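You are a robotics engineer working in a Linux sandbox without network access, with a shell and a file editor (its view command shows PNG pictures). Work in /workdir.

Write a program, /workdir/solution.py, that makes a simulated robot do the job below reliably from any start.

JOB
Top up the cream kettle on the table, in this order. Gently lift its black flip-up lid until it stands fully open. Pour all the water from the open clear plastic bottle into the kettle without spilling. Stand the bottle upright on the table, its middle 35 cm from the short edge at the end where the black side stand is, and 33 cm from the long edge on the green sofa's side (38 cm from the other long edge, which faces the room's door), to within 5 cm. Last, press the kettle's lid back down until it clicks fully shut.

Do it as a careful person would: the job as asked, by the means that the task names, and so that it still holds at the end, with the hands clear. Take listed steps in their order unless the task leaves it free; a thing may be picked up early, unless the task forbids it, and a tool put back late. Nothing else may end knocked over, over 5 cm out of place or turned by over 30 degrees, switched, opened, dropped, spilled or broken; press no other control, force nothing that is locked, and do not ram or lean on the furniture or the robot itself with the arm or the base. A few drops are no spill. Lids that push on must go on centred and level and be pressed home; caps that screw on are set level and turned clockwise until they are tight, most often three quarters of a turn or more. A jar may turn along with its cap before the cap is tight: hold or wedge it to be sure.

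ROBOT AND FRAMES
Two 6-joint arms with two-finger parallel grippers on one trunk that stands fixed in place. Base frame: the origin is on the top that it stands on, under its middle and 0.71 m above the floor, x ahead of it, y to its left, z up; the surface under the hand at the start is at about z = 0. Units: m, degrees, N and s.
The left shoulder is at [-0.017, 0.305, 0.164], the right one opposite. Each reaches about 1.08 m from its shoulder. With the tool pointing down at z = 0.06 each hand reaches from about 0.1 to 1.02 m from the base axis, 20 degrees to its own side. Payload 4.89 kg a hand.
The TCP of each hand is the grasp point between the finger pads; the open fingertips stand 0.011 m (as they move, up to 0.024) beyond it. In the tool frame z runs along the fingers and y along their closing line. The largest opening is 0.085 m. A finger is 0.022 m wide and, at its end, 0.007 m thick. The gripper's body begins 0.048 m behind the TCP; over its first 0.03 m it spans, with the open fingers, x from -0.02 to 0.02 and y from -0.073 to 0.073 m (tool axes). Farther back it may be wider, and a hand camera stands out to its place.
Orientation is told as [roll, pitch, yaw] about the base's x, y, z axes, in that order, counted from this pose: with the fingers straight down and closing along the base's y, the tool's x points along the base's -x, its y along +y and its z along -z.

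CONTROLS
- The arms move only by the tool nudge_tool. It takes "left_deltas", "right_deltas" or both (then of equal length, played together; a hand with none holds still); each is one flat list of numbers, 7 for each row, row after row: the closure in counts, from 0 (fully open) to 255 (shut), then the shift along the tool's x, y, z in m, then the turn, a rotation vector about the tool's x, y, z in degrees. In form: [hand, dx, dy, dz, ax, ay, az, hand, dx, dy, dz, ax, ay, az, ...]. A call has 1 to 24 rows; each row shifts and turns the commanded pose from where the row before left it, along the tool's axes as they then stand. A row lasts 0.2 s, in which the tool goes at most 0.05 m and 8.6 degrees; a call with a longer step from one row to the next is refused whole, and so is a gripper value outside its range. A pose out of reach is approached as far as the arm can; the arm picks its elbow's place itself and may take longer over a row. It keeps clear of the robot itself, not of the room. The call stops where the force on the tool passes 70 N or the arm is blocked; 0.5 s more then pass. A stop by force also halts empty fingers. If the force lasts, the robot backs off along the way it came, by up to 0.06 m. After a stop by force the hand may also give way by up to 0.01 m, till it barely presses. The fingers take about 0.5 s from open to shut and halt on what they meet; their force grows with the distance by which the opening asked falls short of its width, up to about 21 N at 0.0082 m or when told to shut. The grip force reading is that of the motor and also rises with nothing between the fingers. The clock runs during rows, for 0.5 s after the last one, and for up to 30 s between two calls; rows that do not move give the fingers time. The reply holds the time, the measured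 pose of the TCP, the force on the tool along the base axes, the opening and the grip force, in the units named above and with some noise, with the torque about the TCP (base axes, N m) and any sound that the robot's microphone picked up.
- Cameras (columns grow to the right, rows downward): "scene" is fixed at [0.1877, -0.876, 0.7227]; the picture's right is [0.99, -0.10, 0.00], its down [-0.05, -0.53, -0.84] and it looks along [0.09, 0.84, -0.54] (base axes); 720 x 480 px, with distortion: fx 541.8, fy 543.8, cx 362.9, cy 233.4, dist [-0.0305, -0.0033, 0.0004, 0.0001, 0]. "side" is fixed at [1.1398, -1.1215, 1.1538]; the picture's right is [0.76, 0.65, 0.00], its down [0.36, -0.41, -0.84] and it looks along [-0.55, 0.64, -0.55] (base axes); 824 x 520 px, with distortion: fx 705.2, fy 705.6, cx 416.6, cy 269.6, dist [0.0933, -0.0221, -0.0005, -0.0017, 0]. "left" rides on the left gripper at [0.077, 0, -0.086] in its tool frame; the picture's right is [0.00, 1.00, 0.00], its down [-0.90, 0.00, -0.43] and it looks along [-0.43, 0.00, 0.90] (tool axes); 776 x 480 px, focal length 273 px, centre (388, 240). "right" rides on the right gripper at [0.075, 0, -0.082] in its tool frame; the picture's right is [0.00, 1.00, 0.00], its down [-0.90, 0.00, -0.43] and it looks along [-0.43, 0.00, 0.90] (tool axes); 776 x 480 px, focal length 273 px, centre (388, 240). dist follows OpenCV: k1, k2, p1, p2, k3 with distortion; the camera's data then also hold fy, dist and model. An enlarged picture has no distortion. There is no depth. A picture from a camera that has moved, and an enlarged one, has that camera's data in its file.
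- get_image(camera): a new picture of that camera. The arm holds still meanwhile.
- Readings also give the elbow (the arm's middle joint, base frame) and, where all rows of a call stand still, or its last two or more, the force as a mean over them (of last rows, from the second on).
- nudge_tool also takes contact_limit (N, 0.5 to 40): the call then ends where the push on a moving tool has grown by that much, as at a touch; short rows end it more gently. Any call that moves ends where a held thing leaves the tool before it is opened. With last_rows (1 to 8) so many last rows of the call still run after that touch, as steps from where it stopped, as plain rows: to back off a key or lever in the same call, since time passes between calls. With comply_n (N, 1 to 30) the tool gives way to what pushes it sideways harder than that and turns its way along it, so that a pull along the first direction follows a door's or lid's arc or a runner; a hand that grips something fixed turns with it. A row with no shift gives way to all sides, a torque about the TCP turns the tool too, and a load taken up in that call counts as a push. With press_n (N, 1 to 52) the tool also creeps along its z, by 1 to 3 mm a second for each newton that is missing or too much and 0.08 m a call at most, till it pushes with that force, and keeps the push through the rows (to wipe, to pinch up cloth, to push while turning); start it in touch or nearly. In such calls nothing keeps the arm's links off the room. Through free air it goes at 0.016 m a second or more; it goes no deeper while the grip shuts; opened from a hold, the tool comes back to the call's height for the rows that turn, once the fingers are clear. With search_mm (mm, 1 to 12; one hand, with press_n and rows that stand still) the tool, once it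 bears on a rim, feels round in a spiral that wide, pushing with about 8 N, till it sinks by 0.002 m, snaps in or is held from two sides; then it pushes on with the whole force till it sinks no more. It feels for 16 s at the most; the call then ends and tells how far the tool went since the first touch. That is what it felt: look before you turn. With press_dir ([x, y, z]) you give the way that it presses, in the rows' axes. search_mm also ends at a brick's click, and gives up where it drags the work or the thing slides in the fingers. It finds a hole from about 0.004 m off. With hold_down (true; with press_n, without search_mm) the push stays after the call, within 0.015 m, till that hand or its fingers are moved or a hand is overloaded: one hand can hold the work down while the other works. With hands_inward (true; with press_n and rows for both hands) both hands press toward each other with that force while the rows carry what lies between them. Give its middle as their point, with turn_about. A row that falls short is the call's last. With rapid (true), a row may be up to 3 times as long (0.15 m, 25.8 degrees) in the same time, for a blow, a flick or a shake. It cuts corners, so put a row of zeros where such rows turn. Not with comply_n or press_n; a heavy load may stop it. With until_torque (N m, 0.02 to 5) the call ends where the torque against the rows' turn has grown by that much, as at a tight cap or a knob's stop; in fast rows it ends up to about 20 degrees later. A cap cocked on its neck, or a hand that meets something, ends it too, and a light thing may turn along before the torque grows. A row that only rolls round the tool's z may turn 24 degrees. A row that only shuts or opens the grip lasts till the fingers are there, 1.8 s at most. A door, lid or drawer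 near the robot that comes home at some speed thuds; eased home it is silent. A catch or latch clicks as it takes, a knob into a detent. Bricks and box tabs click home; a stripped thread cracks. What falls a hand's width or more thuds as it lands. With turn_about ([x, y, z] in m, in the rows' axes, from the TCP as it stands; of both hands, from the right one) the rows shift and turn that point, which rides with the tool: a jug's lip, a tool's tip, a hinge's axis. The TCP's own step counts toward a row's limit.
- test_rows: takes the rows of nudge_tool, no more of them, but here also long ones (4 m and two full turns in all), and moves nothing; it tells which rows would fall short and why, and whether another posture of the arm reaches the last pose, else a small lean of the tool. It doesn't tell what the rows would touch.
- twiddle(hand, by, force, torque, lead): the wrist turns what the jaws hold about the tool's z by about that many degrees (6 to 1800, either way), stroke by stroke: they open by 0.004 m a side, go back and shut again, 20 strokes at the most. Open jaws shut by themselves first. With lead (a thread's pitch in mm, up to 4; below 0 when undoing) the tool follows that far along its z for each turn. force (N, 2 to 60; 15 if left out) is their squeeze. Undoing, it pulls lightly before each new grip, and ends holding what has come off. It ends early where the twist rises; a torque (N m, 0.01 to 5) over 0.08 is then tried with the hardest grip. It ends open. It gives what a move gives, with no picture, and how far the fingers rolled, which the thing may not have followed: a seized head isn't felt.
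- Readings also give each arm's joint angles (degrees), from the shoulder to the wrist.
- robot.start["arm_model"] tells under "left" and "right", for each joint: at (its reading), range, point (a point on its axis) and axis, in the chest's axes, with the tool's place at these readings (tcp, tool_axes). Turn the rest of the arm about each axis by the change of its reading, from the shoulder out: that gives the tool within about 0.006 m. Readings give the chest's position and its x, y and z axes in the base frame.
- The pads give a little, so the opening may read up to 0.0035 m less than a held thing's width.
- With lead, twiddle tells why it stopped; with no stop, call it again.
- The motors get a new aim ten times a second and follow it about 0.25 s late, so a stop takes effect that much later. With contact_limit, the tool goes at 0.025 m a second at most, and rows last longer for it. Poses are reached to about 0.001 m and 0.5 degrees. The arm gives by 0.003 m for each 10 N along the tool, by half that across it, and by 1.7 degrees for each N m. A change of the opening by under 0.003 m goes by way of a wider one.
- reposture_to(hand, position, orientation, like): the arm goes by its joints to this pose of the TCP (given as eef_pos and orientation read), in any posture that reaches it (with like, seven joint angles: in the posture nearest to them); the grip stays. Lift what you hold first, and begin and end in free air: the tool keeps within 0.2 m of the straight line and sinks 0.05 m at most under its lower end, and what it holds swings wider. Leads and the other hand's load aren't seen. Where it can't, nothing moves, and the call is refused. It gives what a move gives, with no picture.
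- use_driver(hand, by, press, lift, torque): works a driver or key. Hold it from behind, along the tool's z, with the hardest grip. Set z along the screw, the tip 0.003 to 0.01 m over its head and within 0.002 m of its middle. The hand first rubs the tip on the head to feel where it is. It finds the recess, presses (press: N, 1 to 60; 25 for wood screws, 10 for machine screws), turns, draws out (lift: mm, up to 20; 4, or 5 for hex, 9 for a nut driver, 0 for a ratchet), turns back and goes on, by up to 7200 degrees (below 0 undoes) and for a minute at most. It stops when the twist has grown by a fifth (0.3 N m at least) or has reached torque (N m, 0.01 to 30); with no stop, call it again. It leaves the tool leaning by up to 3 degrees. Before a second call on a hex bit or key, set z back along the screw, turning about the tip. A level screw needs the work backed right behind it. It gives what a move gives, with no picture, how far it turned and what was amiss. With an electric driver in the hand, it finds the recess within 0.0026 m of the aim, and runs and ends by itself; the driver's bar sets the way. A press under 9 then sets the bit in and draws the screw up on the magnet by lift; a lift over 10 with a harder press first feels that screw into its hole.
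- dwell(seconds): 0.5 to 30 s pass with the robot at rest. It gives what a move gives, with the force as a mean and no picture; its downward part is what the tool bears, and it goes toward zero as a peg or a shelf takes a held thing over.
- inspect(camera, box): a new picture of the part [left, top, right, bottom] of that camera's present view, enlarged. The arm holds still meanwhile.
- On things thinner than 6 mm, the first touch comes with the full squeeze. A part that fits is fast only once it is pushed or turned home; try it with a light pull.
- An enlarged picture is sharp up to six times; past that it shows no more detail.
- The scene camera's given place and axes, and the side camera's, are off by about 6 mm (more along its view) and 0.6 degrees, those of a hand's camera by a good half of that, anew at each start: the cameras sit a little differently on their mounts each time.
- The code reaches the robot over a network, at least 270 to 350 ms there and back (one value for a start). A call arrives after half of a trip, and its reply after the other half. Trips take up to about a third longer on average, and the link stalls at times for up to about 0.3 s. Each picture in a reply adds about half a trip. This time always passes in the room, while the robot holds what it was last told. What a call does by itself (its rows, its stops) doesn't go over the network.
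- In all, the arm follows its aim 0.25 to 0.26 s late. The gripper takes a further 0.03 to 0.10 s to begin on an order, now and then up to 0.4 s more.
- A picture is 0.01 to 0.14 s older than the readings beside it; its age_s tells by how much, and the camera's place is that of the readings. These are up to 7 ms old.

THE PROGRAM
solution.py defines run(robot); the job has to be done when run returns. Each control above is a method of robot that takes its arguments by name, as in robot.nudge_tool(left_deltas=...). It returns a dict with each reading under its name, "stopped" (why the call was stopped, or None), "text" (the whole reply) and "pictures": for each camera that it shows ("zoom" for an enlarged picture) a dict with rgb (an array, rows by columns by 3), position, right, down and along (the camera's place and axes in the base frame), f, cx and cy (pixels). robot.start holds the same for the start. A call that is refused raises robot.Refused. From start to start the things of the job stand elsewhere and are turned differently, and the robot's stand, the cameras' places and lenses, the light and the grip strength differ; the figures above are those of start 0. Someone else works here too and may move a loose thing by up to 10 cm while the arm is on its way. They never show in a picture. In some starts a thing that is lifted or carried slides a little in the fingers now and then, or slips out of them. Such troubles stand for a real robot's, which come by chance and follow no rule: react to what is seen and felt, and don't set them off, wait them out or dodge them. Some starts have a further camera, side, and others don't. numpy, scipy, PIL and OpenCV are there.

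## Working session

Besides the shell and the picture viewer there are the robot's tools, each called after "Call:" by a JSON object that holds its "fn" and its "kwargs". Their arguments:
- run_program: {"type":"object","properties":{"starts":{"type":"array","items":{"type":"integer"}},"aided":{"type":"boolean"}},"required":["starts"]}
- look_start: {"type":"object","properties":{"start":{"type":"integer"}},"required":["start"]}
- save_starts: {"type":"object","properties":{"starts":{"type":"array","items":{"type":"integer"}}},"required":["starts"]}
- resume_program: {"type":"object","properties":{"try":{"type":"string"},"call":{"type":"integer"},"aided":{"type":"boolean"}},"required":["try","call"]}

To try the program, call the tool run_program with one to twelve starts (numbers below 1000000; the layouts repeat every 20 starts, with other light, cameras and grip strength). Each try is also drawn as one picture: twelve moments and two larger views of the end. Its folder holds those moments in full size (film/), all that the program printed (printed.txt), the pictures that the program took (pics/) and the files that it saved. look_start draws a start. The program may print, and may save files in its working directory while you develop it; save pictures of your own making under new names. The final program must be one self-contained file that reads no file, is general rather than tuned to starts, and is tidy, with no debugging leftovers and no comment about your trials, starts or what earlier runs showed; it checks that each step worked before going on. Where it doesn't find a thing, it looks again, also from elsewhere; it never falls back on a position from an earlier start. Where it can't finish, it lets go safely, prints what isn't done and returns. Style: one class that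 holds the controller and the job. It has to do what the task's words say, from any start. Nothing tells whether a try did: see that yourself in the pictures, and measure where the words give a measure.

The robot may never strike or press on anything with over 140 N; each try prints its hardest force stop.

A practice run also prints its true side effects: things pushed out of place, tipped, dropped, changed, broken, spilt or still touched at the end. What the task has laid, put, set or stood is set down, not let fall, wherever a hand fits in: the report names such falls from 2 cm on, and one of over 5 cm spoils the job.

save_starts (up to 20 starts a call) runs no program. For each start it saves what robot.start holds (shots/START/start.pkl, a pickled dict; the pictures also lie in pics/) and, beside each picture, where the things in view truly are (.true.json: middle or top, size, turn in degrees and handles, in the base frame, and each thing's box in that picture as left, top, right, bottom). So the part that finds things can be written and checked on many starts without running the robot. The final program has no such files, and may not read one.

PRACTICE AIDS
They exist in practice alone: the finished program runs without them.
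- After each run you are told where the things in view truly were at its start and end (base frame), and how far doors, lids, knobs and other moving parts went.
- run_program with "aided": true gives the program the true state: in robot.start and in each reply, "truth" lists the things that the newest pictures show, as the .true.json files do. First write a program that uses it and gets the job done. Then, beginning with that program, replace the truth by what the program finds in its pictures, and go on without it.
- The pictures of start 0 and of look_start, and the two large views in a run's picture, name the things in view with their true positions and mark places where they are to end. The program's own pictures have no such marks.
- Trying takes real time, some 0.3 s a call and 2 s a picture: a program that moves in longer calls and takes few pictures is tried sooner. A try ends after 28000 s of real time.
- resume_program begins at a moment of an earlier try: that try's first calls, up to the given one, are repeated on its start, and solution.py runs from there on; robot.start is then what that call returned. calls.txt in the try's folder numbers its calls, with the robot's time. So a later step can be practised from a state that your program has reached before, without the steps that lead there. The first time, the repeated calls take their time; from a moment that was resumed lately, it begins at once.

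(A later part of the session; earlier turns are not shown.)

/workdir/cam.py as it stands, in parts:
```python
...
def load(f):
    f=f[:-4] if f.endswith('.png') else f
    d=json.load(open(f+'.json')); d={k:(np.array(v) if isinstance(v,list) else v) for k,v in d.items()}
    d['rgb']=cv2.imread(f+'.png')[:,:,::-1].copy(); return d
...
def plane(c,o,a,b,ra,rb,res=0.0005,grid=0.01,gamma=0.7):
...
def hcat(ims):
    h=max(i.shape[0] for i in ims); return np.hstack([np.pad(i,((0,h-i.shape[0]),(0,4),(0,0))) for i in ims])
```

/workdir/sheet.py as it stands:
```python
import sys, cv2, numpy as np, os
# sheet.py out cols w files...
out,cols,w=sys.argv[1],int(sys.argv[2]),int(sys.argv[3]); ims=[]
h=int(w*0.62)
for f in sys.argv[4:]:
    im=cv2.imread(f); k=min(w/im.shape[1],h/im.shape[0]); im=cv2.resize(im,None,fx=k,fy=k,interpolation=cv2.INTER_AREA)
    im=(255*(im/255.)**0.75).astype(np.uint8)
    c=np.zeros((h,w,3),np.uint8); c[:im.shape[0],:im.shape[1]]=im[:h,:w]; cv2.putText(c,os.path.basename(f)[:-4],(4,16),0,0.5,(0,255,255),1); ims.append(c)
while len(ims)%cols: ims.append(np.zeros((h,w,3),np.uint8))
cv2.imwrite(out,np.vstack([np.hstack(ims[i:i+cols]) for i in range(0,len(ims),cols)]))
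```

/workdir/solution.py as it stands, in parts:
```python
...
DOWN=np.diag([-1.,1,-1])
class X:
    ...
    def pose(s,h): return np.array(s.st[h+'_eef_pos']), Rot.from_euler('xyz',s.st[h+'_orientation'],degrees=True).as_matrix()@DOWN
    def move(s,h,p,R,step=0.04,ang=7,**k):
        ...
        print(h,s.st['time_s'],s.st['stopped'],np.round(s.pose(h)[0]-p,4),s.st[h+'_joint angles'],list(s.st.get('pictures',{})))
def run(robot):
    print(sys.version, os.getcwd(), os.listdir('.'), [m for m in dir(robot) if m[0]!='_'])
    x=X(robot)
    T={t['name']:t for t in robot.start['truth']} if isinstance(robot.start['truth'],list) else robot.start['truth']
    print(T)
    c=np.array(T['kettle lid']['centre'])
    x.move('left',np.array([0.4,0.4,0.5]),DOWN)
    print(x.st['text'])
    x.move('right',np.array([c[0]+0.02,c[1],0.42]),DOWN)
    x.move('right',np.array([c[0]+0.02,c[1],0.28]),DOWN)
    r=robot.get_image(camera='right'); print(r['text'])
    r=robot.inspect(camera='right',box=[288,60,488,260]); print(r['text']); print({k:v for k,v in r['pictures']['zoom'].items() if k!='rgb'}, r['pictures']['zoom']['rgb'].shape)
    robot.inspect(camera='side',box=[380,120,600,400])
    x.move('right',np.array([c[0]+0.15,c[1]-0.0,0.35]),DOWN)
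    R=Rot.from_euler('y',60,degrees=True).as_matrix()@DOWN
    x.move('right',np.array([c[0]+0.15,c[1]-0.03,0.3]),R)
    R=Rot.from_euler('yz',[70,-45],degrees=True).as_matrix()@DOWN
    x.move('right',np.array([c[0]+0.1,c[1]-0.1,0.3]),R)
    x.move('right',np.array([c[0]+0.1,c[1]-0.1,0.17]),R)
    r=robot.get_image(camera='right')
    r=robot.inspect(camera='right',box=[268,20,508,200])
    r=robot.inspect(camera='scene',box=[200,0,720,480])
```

View /workdir/v/a.jpg

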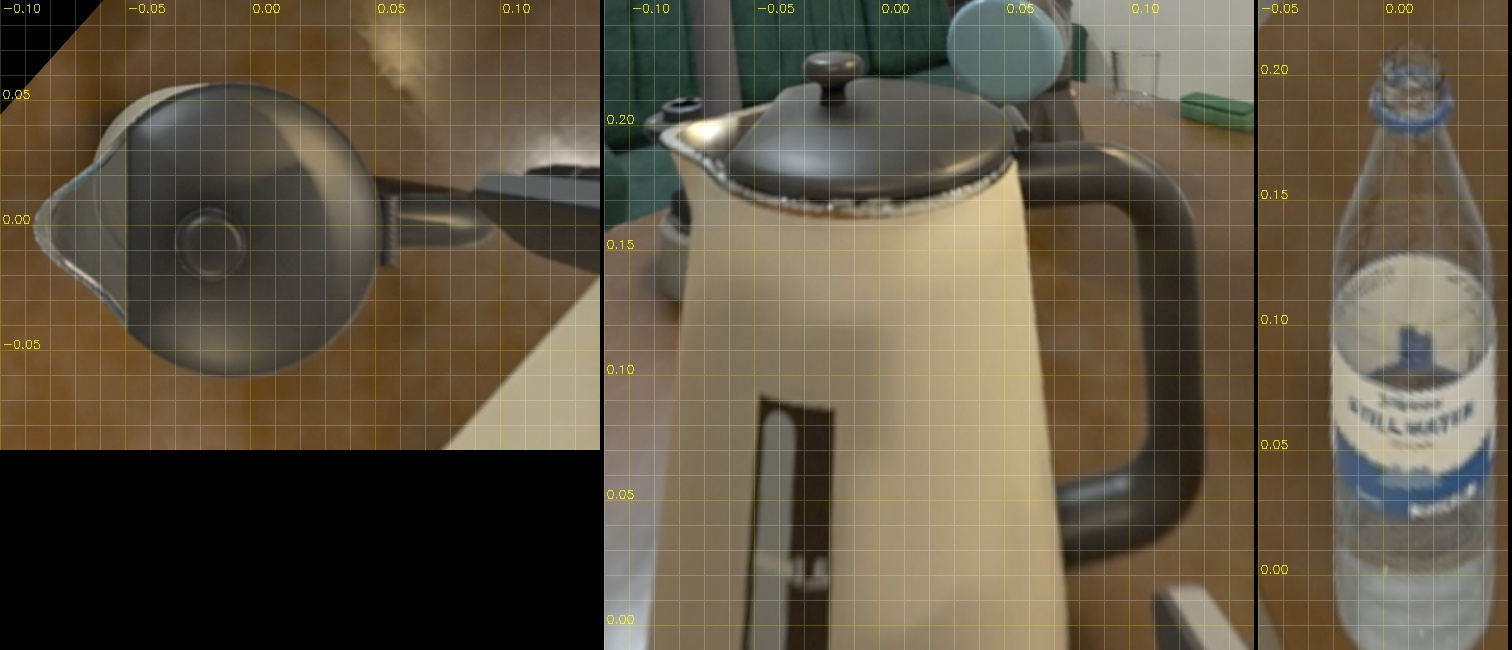

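View /workdir/v/b.jpg

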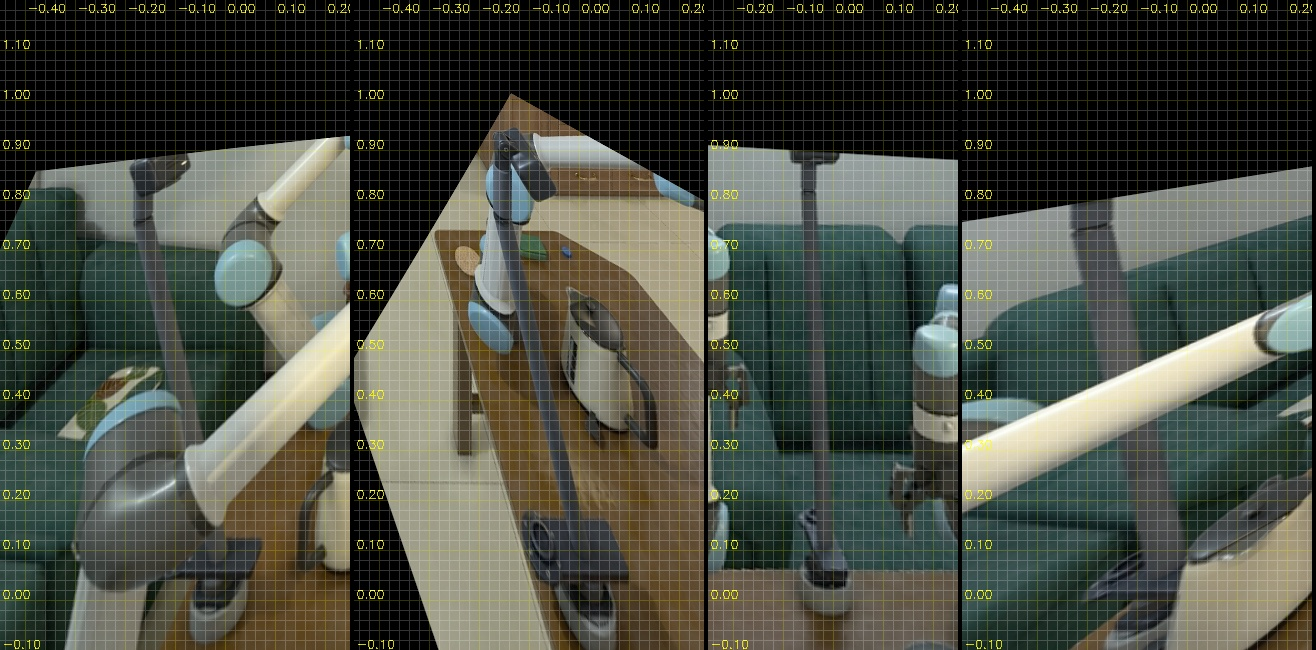

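```bash
cd /workdir
python3 - <<'E'
s=open('solution.py').read()
s=s[:s.index('def run')]
open('base0.py','w').write(s)
s+='''
def run(robot):
    x=X(robot); T=robot.start['truth']; T={t['name']:t for t in T} if isinstance(T,list) else T
    L=T['kettle lid']; piv=np.array(L['pivot']); ax=np.array(L['axis']); ax/=np.linalg.norm(ax); K=np.array(L['handles'][0])
    x.move('left',np.array([0.4,0.4,0.5]),DOWN)
    R=Rot.from_euler('z',T['kettle']['yaw'],degrees=True).as_matrix()@DOWN
    x.move('right',K+[0,0,0.15],R)
    x.g['right']=120
    x.move('right',K+[0,0,0.06],R)
    x.move('right',K+[0,0,0.017],R,step=0.01)
    def rep(tag):
        s=x.st; t=s.get('truth'); t={u['name']:u for u in t} if isinstance(t,list) else t
        print(tag,s['right_force'],s['right_ft_torque'],s['right_width'],s['right_gripper_force'],t and t['kettle lid']['now'],t and t['kettle']['centre'],[l for l in s['text'].split('\\n') if 'ound' in l or 'click' in l])
    rep('open')
    x.g['right']=205
    x.st=robot.nudge_tool(right_deltas=[205,0,0,0,0,0,0]*3); rep('grip'); print(x.st['text'])
    robot.inspect(camera='right',box=[268,160,508,360])
    for a in [1,2,3,4,6,8,12,20,30,40,50,60,70,76,80,82,84]:
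        Q=Rot.from_rotvec(ax*a,degrees=True).as_matrix(); Rt=Rot.from_rotvec(ax*a*0.35,degrees=True).as_matrix()@R
        x.move('right',piv+Q@(K-piv)-Rt[:,2]*0.017,Rt,step=0.004); rep(a)
        if a in(8,40,82): robot.inspect(camera='scene',box=[330,160,570,400]); robot.get_image(camera='right')
    x.g['right']=120
    x.st=robot.nudge_tool(right_deltas=[120,0,0,0,0,0,0]*3); rep('rel')
    p,Rt=x.pose('right'); x.move('right',p-Rt[:,2]*0.08,Rt); rep('away')
    x.st=robot.dwell(seconds=3); rep('wait')
    x.g['right']=0
    x.move('right',np.array(L['centre'])+[0,0,0.2],R); robot.get_image(camera='right'); robot.inspect(camera='scene',box=[330,160,570,400])
'''
open('solution.py','w').write(s)
E
```

```text
(no output)
```

Call:
{"fn": "run_program", "kwargs": {"starts": [1], "aided": true}}

```text
start 1: the program ran to its end; ended at 47 s after 35 calls; force stops 0; side effects: none; picture: runs/003_start1/film.png
truly, at the start (base frame, m): kettle lid middle [0.255, -0.073, 0.199], turned to -0.0 degrees (shut 0.0, open 82.0); water bottle middle [0.512, -0.226, 0.107], turned 0.0 degrees; kettle middle [0.276, -0.055, 0.098], turned 42.0 degrees; table top [0.098, 0.02, 0.0], turned 90.0 degrees
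truly, at the end (base frame, m): kettle lid middle [0.293, -0.04, 0.256], turned to 82.0 degrees (shut 0.0, open 82.0); water bottle middle [0.512, -0.226, 0.107], turned 0.0 degrees; kettle middle [0.277, -0.055, 0.098], turned 42.0 degrees; table top [0.098, 0.02, 0.0], turned 90.0 degrees; kettle switch middle [0.359, -0.111, 0.022], turned to 0.0 degrees (shut 0.0, open 14.0)
truly, parts that move: kettle lid turns from 0 (shut) to 82 (open) degrees: -0 at the start, -0 to 82 on the way, 82 at the end; kettle switch turns from 0 (shut) to 14 (open) degrees: -0 at the start, -0 to -0 on the way, 0 at the end
39 29.6 6.1 [0.276, -0.055, 0.098] []
right 18.0 None [-0.0008 -0.0002 -0.0005] [40.9, -14.8, 0.0, 116.5, 98.6, 90.2, -1.2] []
8 [-4.6, 2.8, -0.4] [0.06, 0.15, 0.04] 0.0239 29.9 7.1 [0.276, -0.055, 0.098] []
right 20.2 None [ 0.0003 -0.0009  0.0003] [40.6, -13.9, 0.0, 114.8, 96.7, 90.0, -1.4] []
12 [-4.2, 1.7, 0.3] [-0.06, 0.03, 0.02] 0.0239 30.4 11.4 [0.276, -0.056, 0.098] []
right 21.7 None [-0.0002 -0.0004  0.0007] [41.0, -11.3, 0.0, 110.7, 92.3, 90.4, -1.0] []
20 [-4.9, -0.7, 2.1] [-0.14, 0.06, -0.02] 0.0239 30.2 20.1 [0.276, -0.055, 0.098] []
right 23.3 None [ 0.0003 -0.0009  0.0003] [40.6, -8.2, 0.0, 106.4, 87.7, 90.0, -1.2] []
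30 [-4.6, 0.6, 1.7] [-0.06, 0.13, 0.03] 0.0239 29.5 29.1 [0.276, -0.055, 0.098] []
right 24.9 None [-0.0002  0.0002  0.0012] [41.2, -4.4, 0.0, 101.2, 82.9, 90.6, -0.7] []
40 [-3.6, 0.2, 3.2] [-0.09, 0.14, 0.03] 0.0239 30.1 40.9 [0.276, -0.056, 0.098] []
right 27.5 None [-0.0003 -0.0002  0.0008] [41.1, -0.7, 0.0, 96.6, 78.5, 90.3, -1.0] []
50 [-6.4, -0.1, 7.7] [-0.14, 0.15, -0.02] 0.0239 30.6 50.2 [0.276, -0.056, 0.098] []
right 29.2 None [0.0002 0.0012 0.0014] [41.1, 3.5, 0.0, 91.6, 74.1, 90.1, -1.0] []
60 [-5.3, 1.9, 9.4] [-0.1, 0.15, -0.04] 0.0239 30.1 61.3 [0.276, -0.056, 0.098] []
right 30.8 None [0.0006 0.0009 0.0006] [41.2, 7.6, 0.0, 86.8, 69.9, 90.3, -0.7] []
70 [-4.5, 5.5, 11.2] [0.09, 0.11, -0.06] 0.0239 30.3 71.0 [0.276, -0.055, 0.098] []
right 32.0 None [-0.001  -0.      0.0005] [41.3, 9.9, 0.0, 84.4, 67.7, 90.3, -0.4] []
76 [-4.2, 4.4, 13.5] [0.0, 0.21, -0.04] 0.0239 30.1 75.8 [0.276, -0.055, 0.098] []
right 33.2 None [0.0001 0.0003 0.0008] [41.3, 11.5, 0.0, 82.6, 66.3, 90.5, -0.5] []
80 [-3.5, 6.1, 12.1] [0.01, 0.19, -0.17] 0.0239 30.1 80.3 [0.276, -0.055, 0.098] []
right 34.3 None [0.0009 0.0003 0.0005] [41.2, 12.7, 0.0, 81.3, 65.1, 90.5, -0.6] []
82 [-4.9, 6.1, 17.2] [-0.01, 0.23, -0.24] 0.0239 30.3 82.0 [0.277, -0.055, 0.098] []
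right 36.4 None [ 0.0003 -0.0011  0.0007] [41.0, 13.3, 0.0, 80.7, 64.4, 90.3, -0.8] []
84 [-4.8, 2.0, 18.9] [-0.03, 0.26, -0.23] 0.0239 29.8 82.0 [0.278, -0.055, 0.098] []
rel [-0.4, 0.5, 0.2] [0.04, 0.02, 0.02] 0.0456 0.1 82.0 [0.277, -0.055, 0.098] []
right 40.6 None [ 0.0002 -0.0009 -0.0063] [41.4, 18.6, 0.0, 64.5, 54.1, 90.8, -0.6] []
away [0.6, 0.5, -0.2] [-0.01, 0.0, 0.02] 0.0456 0.1 82.0 [0.277, -0.055, 0.098] []
wait [-0.2, 0.0, -0.2] [0.0, 0.01, -0.02] 0.0456 0.0 82.0 [0.277, -0.055, 0.098] []
right 46.3 None [0.0014 0.0002 0.0014] [40.9, -15.1, 0.0, 95.1, 80.1, 90.0, -0.8] []
```

```bash
cd /workdir; grep -v '^right [0-9]' runs/003_start1/printed.txt | head -32 | cut -c1-200; P=runs/003_start1/pics; ls $P/*.png | tail -n +5; python3 sheet.py v/a.jpg 3 560 $(ls $P/*.png | tail -n +5)
```

```text
left 3.0 None [-0.0022  0.001  -0.0023] [-20.4, -19.3, 0.0, 82.8, 63.4, 89.7, -20.4] []
open [-0.1, -0.2, -0.3] [0.02, -0.02, 0.03] 0.0452 0.1 -0.0 [0.276, -0.055, 0.098] []
grip [-2.7, 3.7, 0.4] [-0.01, -0.02, 0.0] 0.0239 30.0 -0.0 [0.276, -0.055, 0.098] []
time_s: 11.2
left_eef_pos: [0.399, 0.4015, 0.4976]
left_orientation: [0.0, 0.0, 0.0]
left_force: [0.3, -0.5, 0.2]
left_mean force: [-0.06, -0.04, -0.02]
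left_ft_torque: [0.01, -0.04, 0.04]
left_width: 0.0853
left_gripper_force: 0.0
left_joint angles: [-20.1, -19.1, 0.0, 82.7, 63.6, 90.0, -20.1]
left_elbow: [-0.0695, 0.3662, 0.5655]
right_eef_pos: [0.2438, -0.0842, 0.2394]
right_orientation: [-0.1, -0.3, 42.2]
right_force: [-2.7, 3.7, 0.4]
right_mean force: [-1.43, 2.33, 0.16]
right_ft_torque: [-0.01, -0.02, 0.0]
right_width: 0.0239
right_gripper_force: 30.0
right_joint angles: [40.8, -17.0, 0.0, 120.2, 103.4, 90.0, -1.4]
right_elbow: [-0.0391, -0.4942, 0.5693]
right joints allow a turn about the tool's z of: [170.0, -170.0]
chest position: [-0.0002, 0.0001, 0.1639]
chest axes: [[1.0, 0.0, 0.0], [0.0, 1.0, 0.0], [0.0, 0.0, 1.0]]
1 [-1.9, 3.4, 0.4] [-0.02, -0.09, 0.02] 0.0239 29.9 0.2 [0.276, -0.055, 0.098] []
2 [-1.4, 4.3, -1.8] [0.01, -0.03, 0.02] 0.0239 30.0 1.1 [0.276, -0.055, 0.098] []
3 [-1.9, 5.0, -3.0] [0.12, 0.05, 0.05] 0.0239 30.2 2.8 [0.276, -0.055, 0.098] []
4 [-1.2, 6.6, -1.9] [0.23, 0.14, 0.11] 0.0239 30.1 3.5 [0.276, -0.055, 0.098] []
6 [-2.9, 4.8, -2.0] [0.07, 0.11, 0.07] 0.0239 29.6 6.1 [0.276, -0.055, 0.098] []
8 [-4.6, 2.8, -0.4] [0.06, 0.15, 0.04] 0.0239 29.9 7.1 [0.276, -0.055, 0.098] []
12 [-4.2, 1.7, 0.3] [-0.06, 0.03, 0.02] 0.0239 30.4 11.4 [0.276, -0.056, 0.098] []
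runs/003_start1/pics/008_zoom.png
runs/003_start1/pics/016_zoom.png
runs/003_start1/pics/017_right.png
runs/003_start1/pics/023_zoom.png
runs/003_start1/pics/024_right.png
runs/003_start1/pics/032_zoom.png
runs/003_start1/pics/034_right.png
runs/003_start1/pics/042_right.png
runs/003_start1/pics/043_zoom.png
```

View /workdir/v/a.jpg

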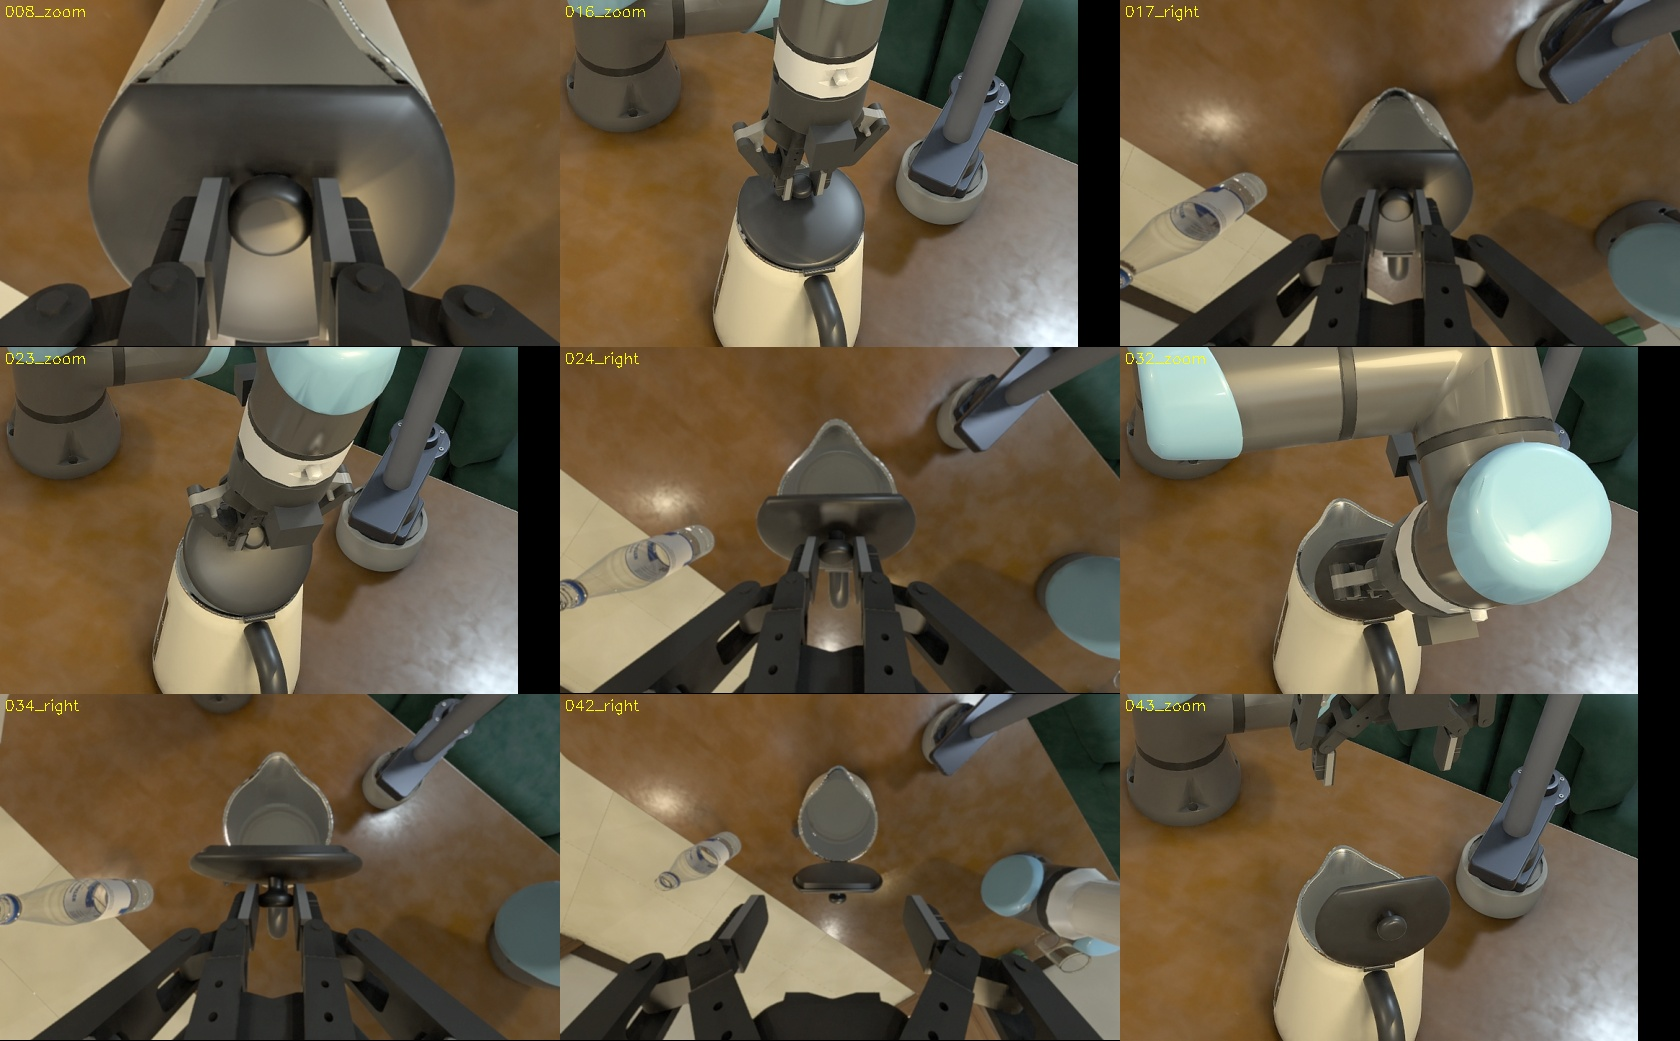

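```bash
cd /workdir
cat > t.py <<'E'
from cam import *
import pickle
from scipy.spatial.transform import Rotation as Rot
DOWN=np.diag([-1.,1,-1])
for i in range(0,20,4):
    s=pickle.load(open(f'shots/{i}/start.pkl','rb'))
    for h in('left','right'):
        R=Rot.from_euler('xyz',s[h+'_orientation'],degrees=True).as_matrix()@DOWN; c=s['pictures'][h]
        print(i,h,np.round(R.T@(c['position']-s[h+'_eef_pos']),4),np.round(R.T@c['along'],4),np.round(R.T@c['right'],4),c['f'],c['cx'],c['cy'],c['rgb'].shape)
ims=[]
for i,cm,h,ax in((0,'scene','right',0),(6,'side','right',0),(7,'side','right',0),(12,'side','left',0),(4,'side','left',1),(3,'scene','left',1)):
    s=pickle.load(open(f'shots/{i}/start.pkl','rb')); k=s['pictures'][cm]
    ims.append(plane(k,s[h+'_eef_pos'],[-1,0,0] if ax==0 else [0,1,0],[0,0,1],(-0.1,0.12),(-0.03,0.3),0.0008))
cv2.imwrite('v/a.jpg',hcat(ims))
E
python3 t.py
```

```text
0 left [ 0.0766 -0.0004 -0.0863] [-0.43    0.0014  0.9028] [ 4.0e-04  1.0e+00 -1.3e-03] 272.8 388.0 240.0 (480, 776, 3)
0 right [ 0.0752  0.     -0.082 ] [-0.4301  0.0019  0.9028] [ 6.0e-04  1.0e+00 -1.9e-03] 272.8 388.0 240.0 (480, 776, 3)
4 left [ 0.0767  0.0001 -0.0863] [-0.4308 -0.0026  0.9024] [-5.0e-04  1.0e+00  2.5e-03] 272.8 388.0 240.0 (480, 776, 3)
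4 right [ 0.0761 -0.0004 -0.0847] [-0.4306 -0.0013  0.9025] [0.001  1.     0.0019] 272.8 388.0 240.0 (480, 776, 3)
8 left [ 0.0761  0.0002 -0.0864] [-0.432   0.001   0.9019] [ 1.e-03  1.e+00 -6.e-04] 272.8 388.0 240.0 (480, 776, 3)
8 right [ 0.077  -0.0004 -0.0864] [-0.4323  0.      0.9018] [-4.e-04  1.e+00 -1.e-04] 272.8 388.0 240.0 (480, 776, 3)
12 left [ 0.0768 -0.0002 -0.0863] [-0.431   0.      0.9023] [-6.e-04  1.e+00 -3.e-04] 272.8 388.0 240.0 (480, 776, 3)
12 right [ 0.0769  0.0005 -0.0864] [-4.308e-01  4.000e-04  9.024e-01] [-3.e-04  1.e+00 -6.e-04] 272.8 388.0 240.0 (480, 776, 3)
16 left [ 0.077   0.0001 -0.086 ] [-4.307e-01  1.000e-04  9.024e-01] [9.e-04 1.e+00 3.e-04] 272.8 388.0 240.0 (480, 776, 3)
16 right [ 0.0766 -0.0003 -0.0865] [-4.308e-01  4.000e-04  9.025e-01] [1.1e-03 1.0e+00 1.0e-04] 272.8 388.0 240.0 (480, 776, 3)
```

View /workdir/v/a.jpg

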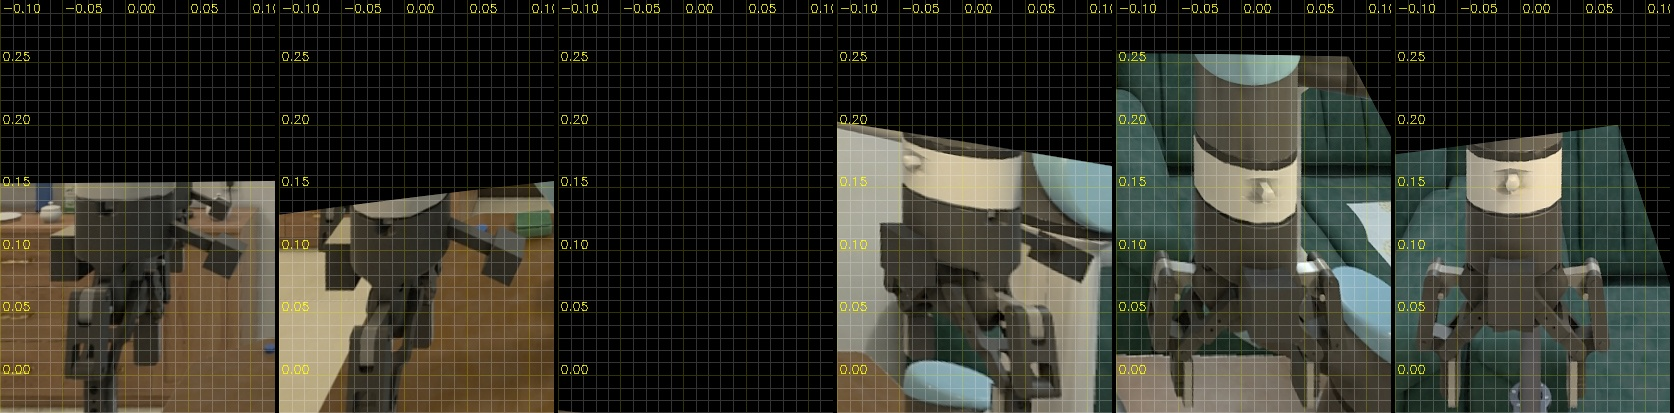

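```bash
cd /workdir; cat > t.py <<'E'
from cam import *
import pickle
ims=[]
for i,cm,o in((1,'side',(0.098,0.02)),(14,'scene',(0.149,-0.03)),(5,'right',(0.148,0.02)),(5,'left',(0.148,0.02))):
    k=pickle.load(open(f'shots/{i}/start.pkl','rb'))['pictures'][cm]
    ims.append(plane(k,[o[0]-0.148,o[1],0],[0,1,0],[-1,0,0],(-0.95,0.95),(-0.75,0.2),0.0022,0.02))
cv2.imwrite('v/a.jpg',np.vstack([hcat(ims[:2]),hcat(ims[2:])]))
E
python3 t.py
```

```text
(no output)
```

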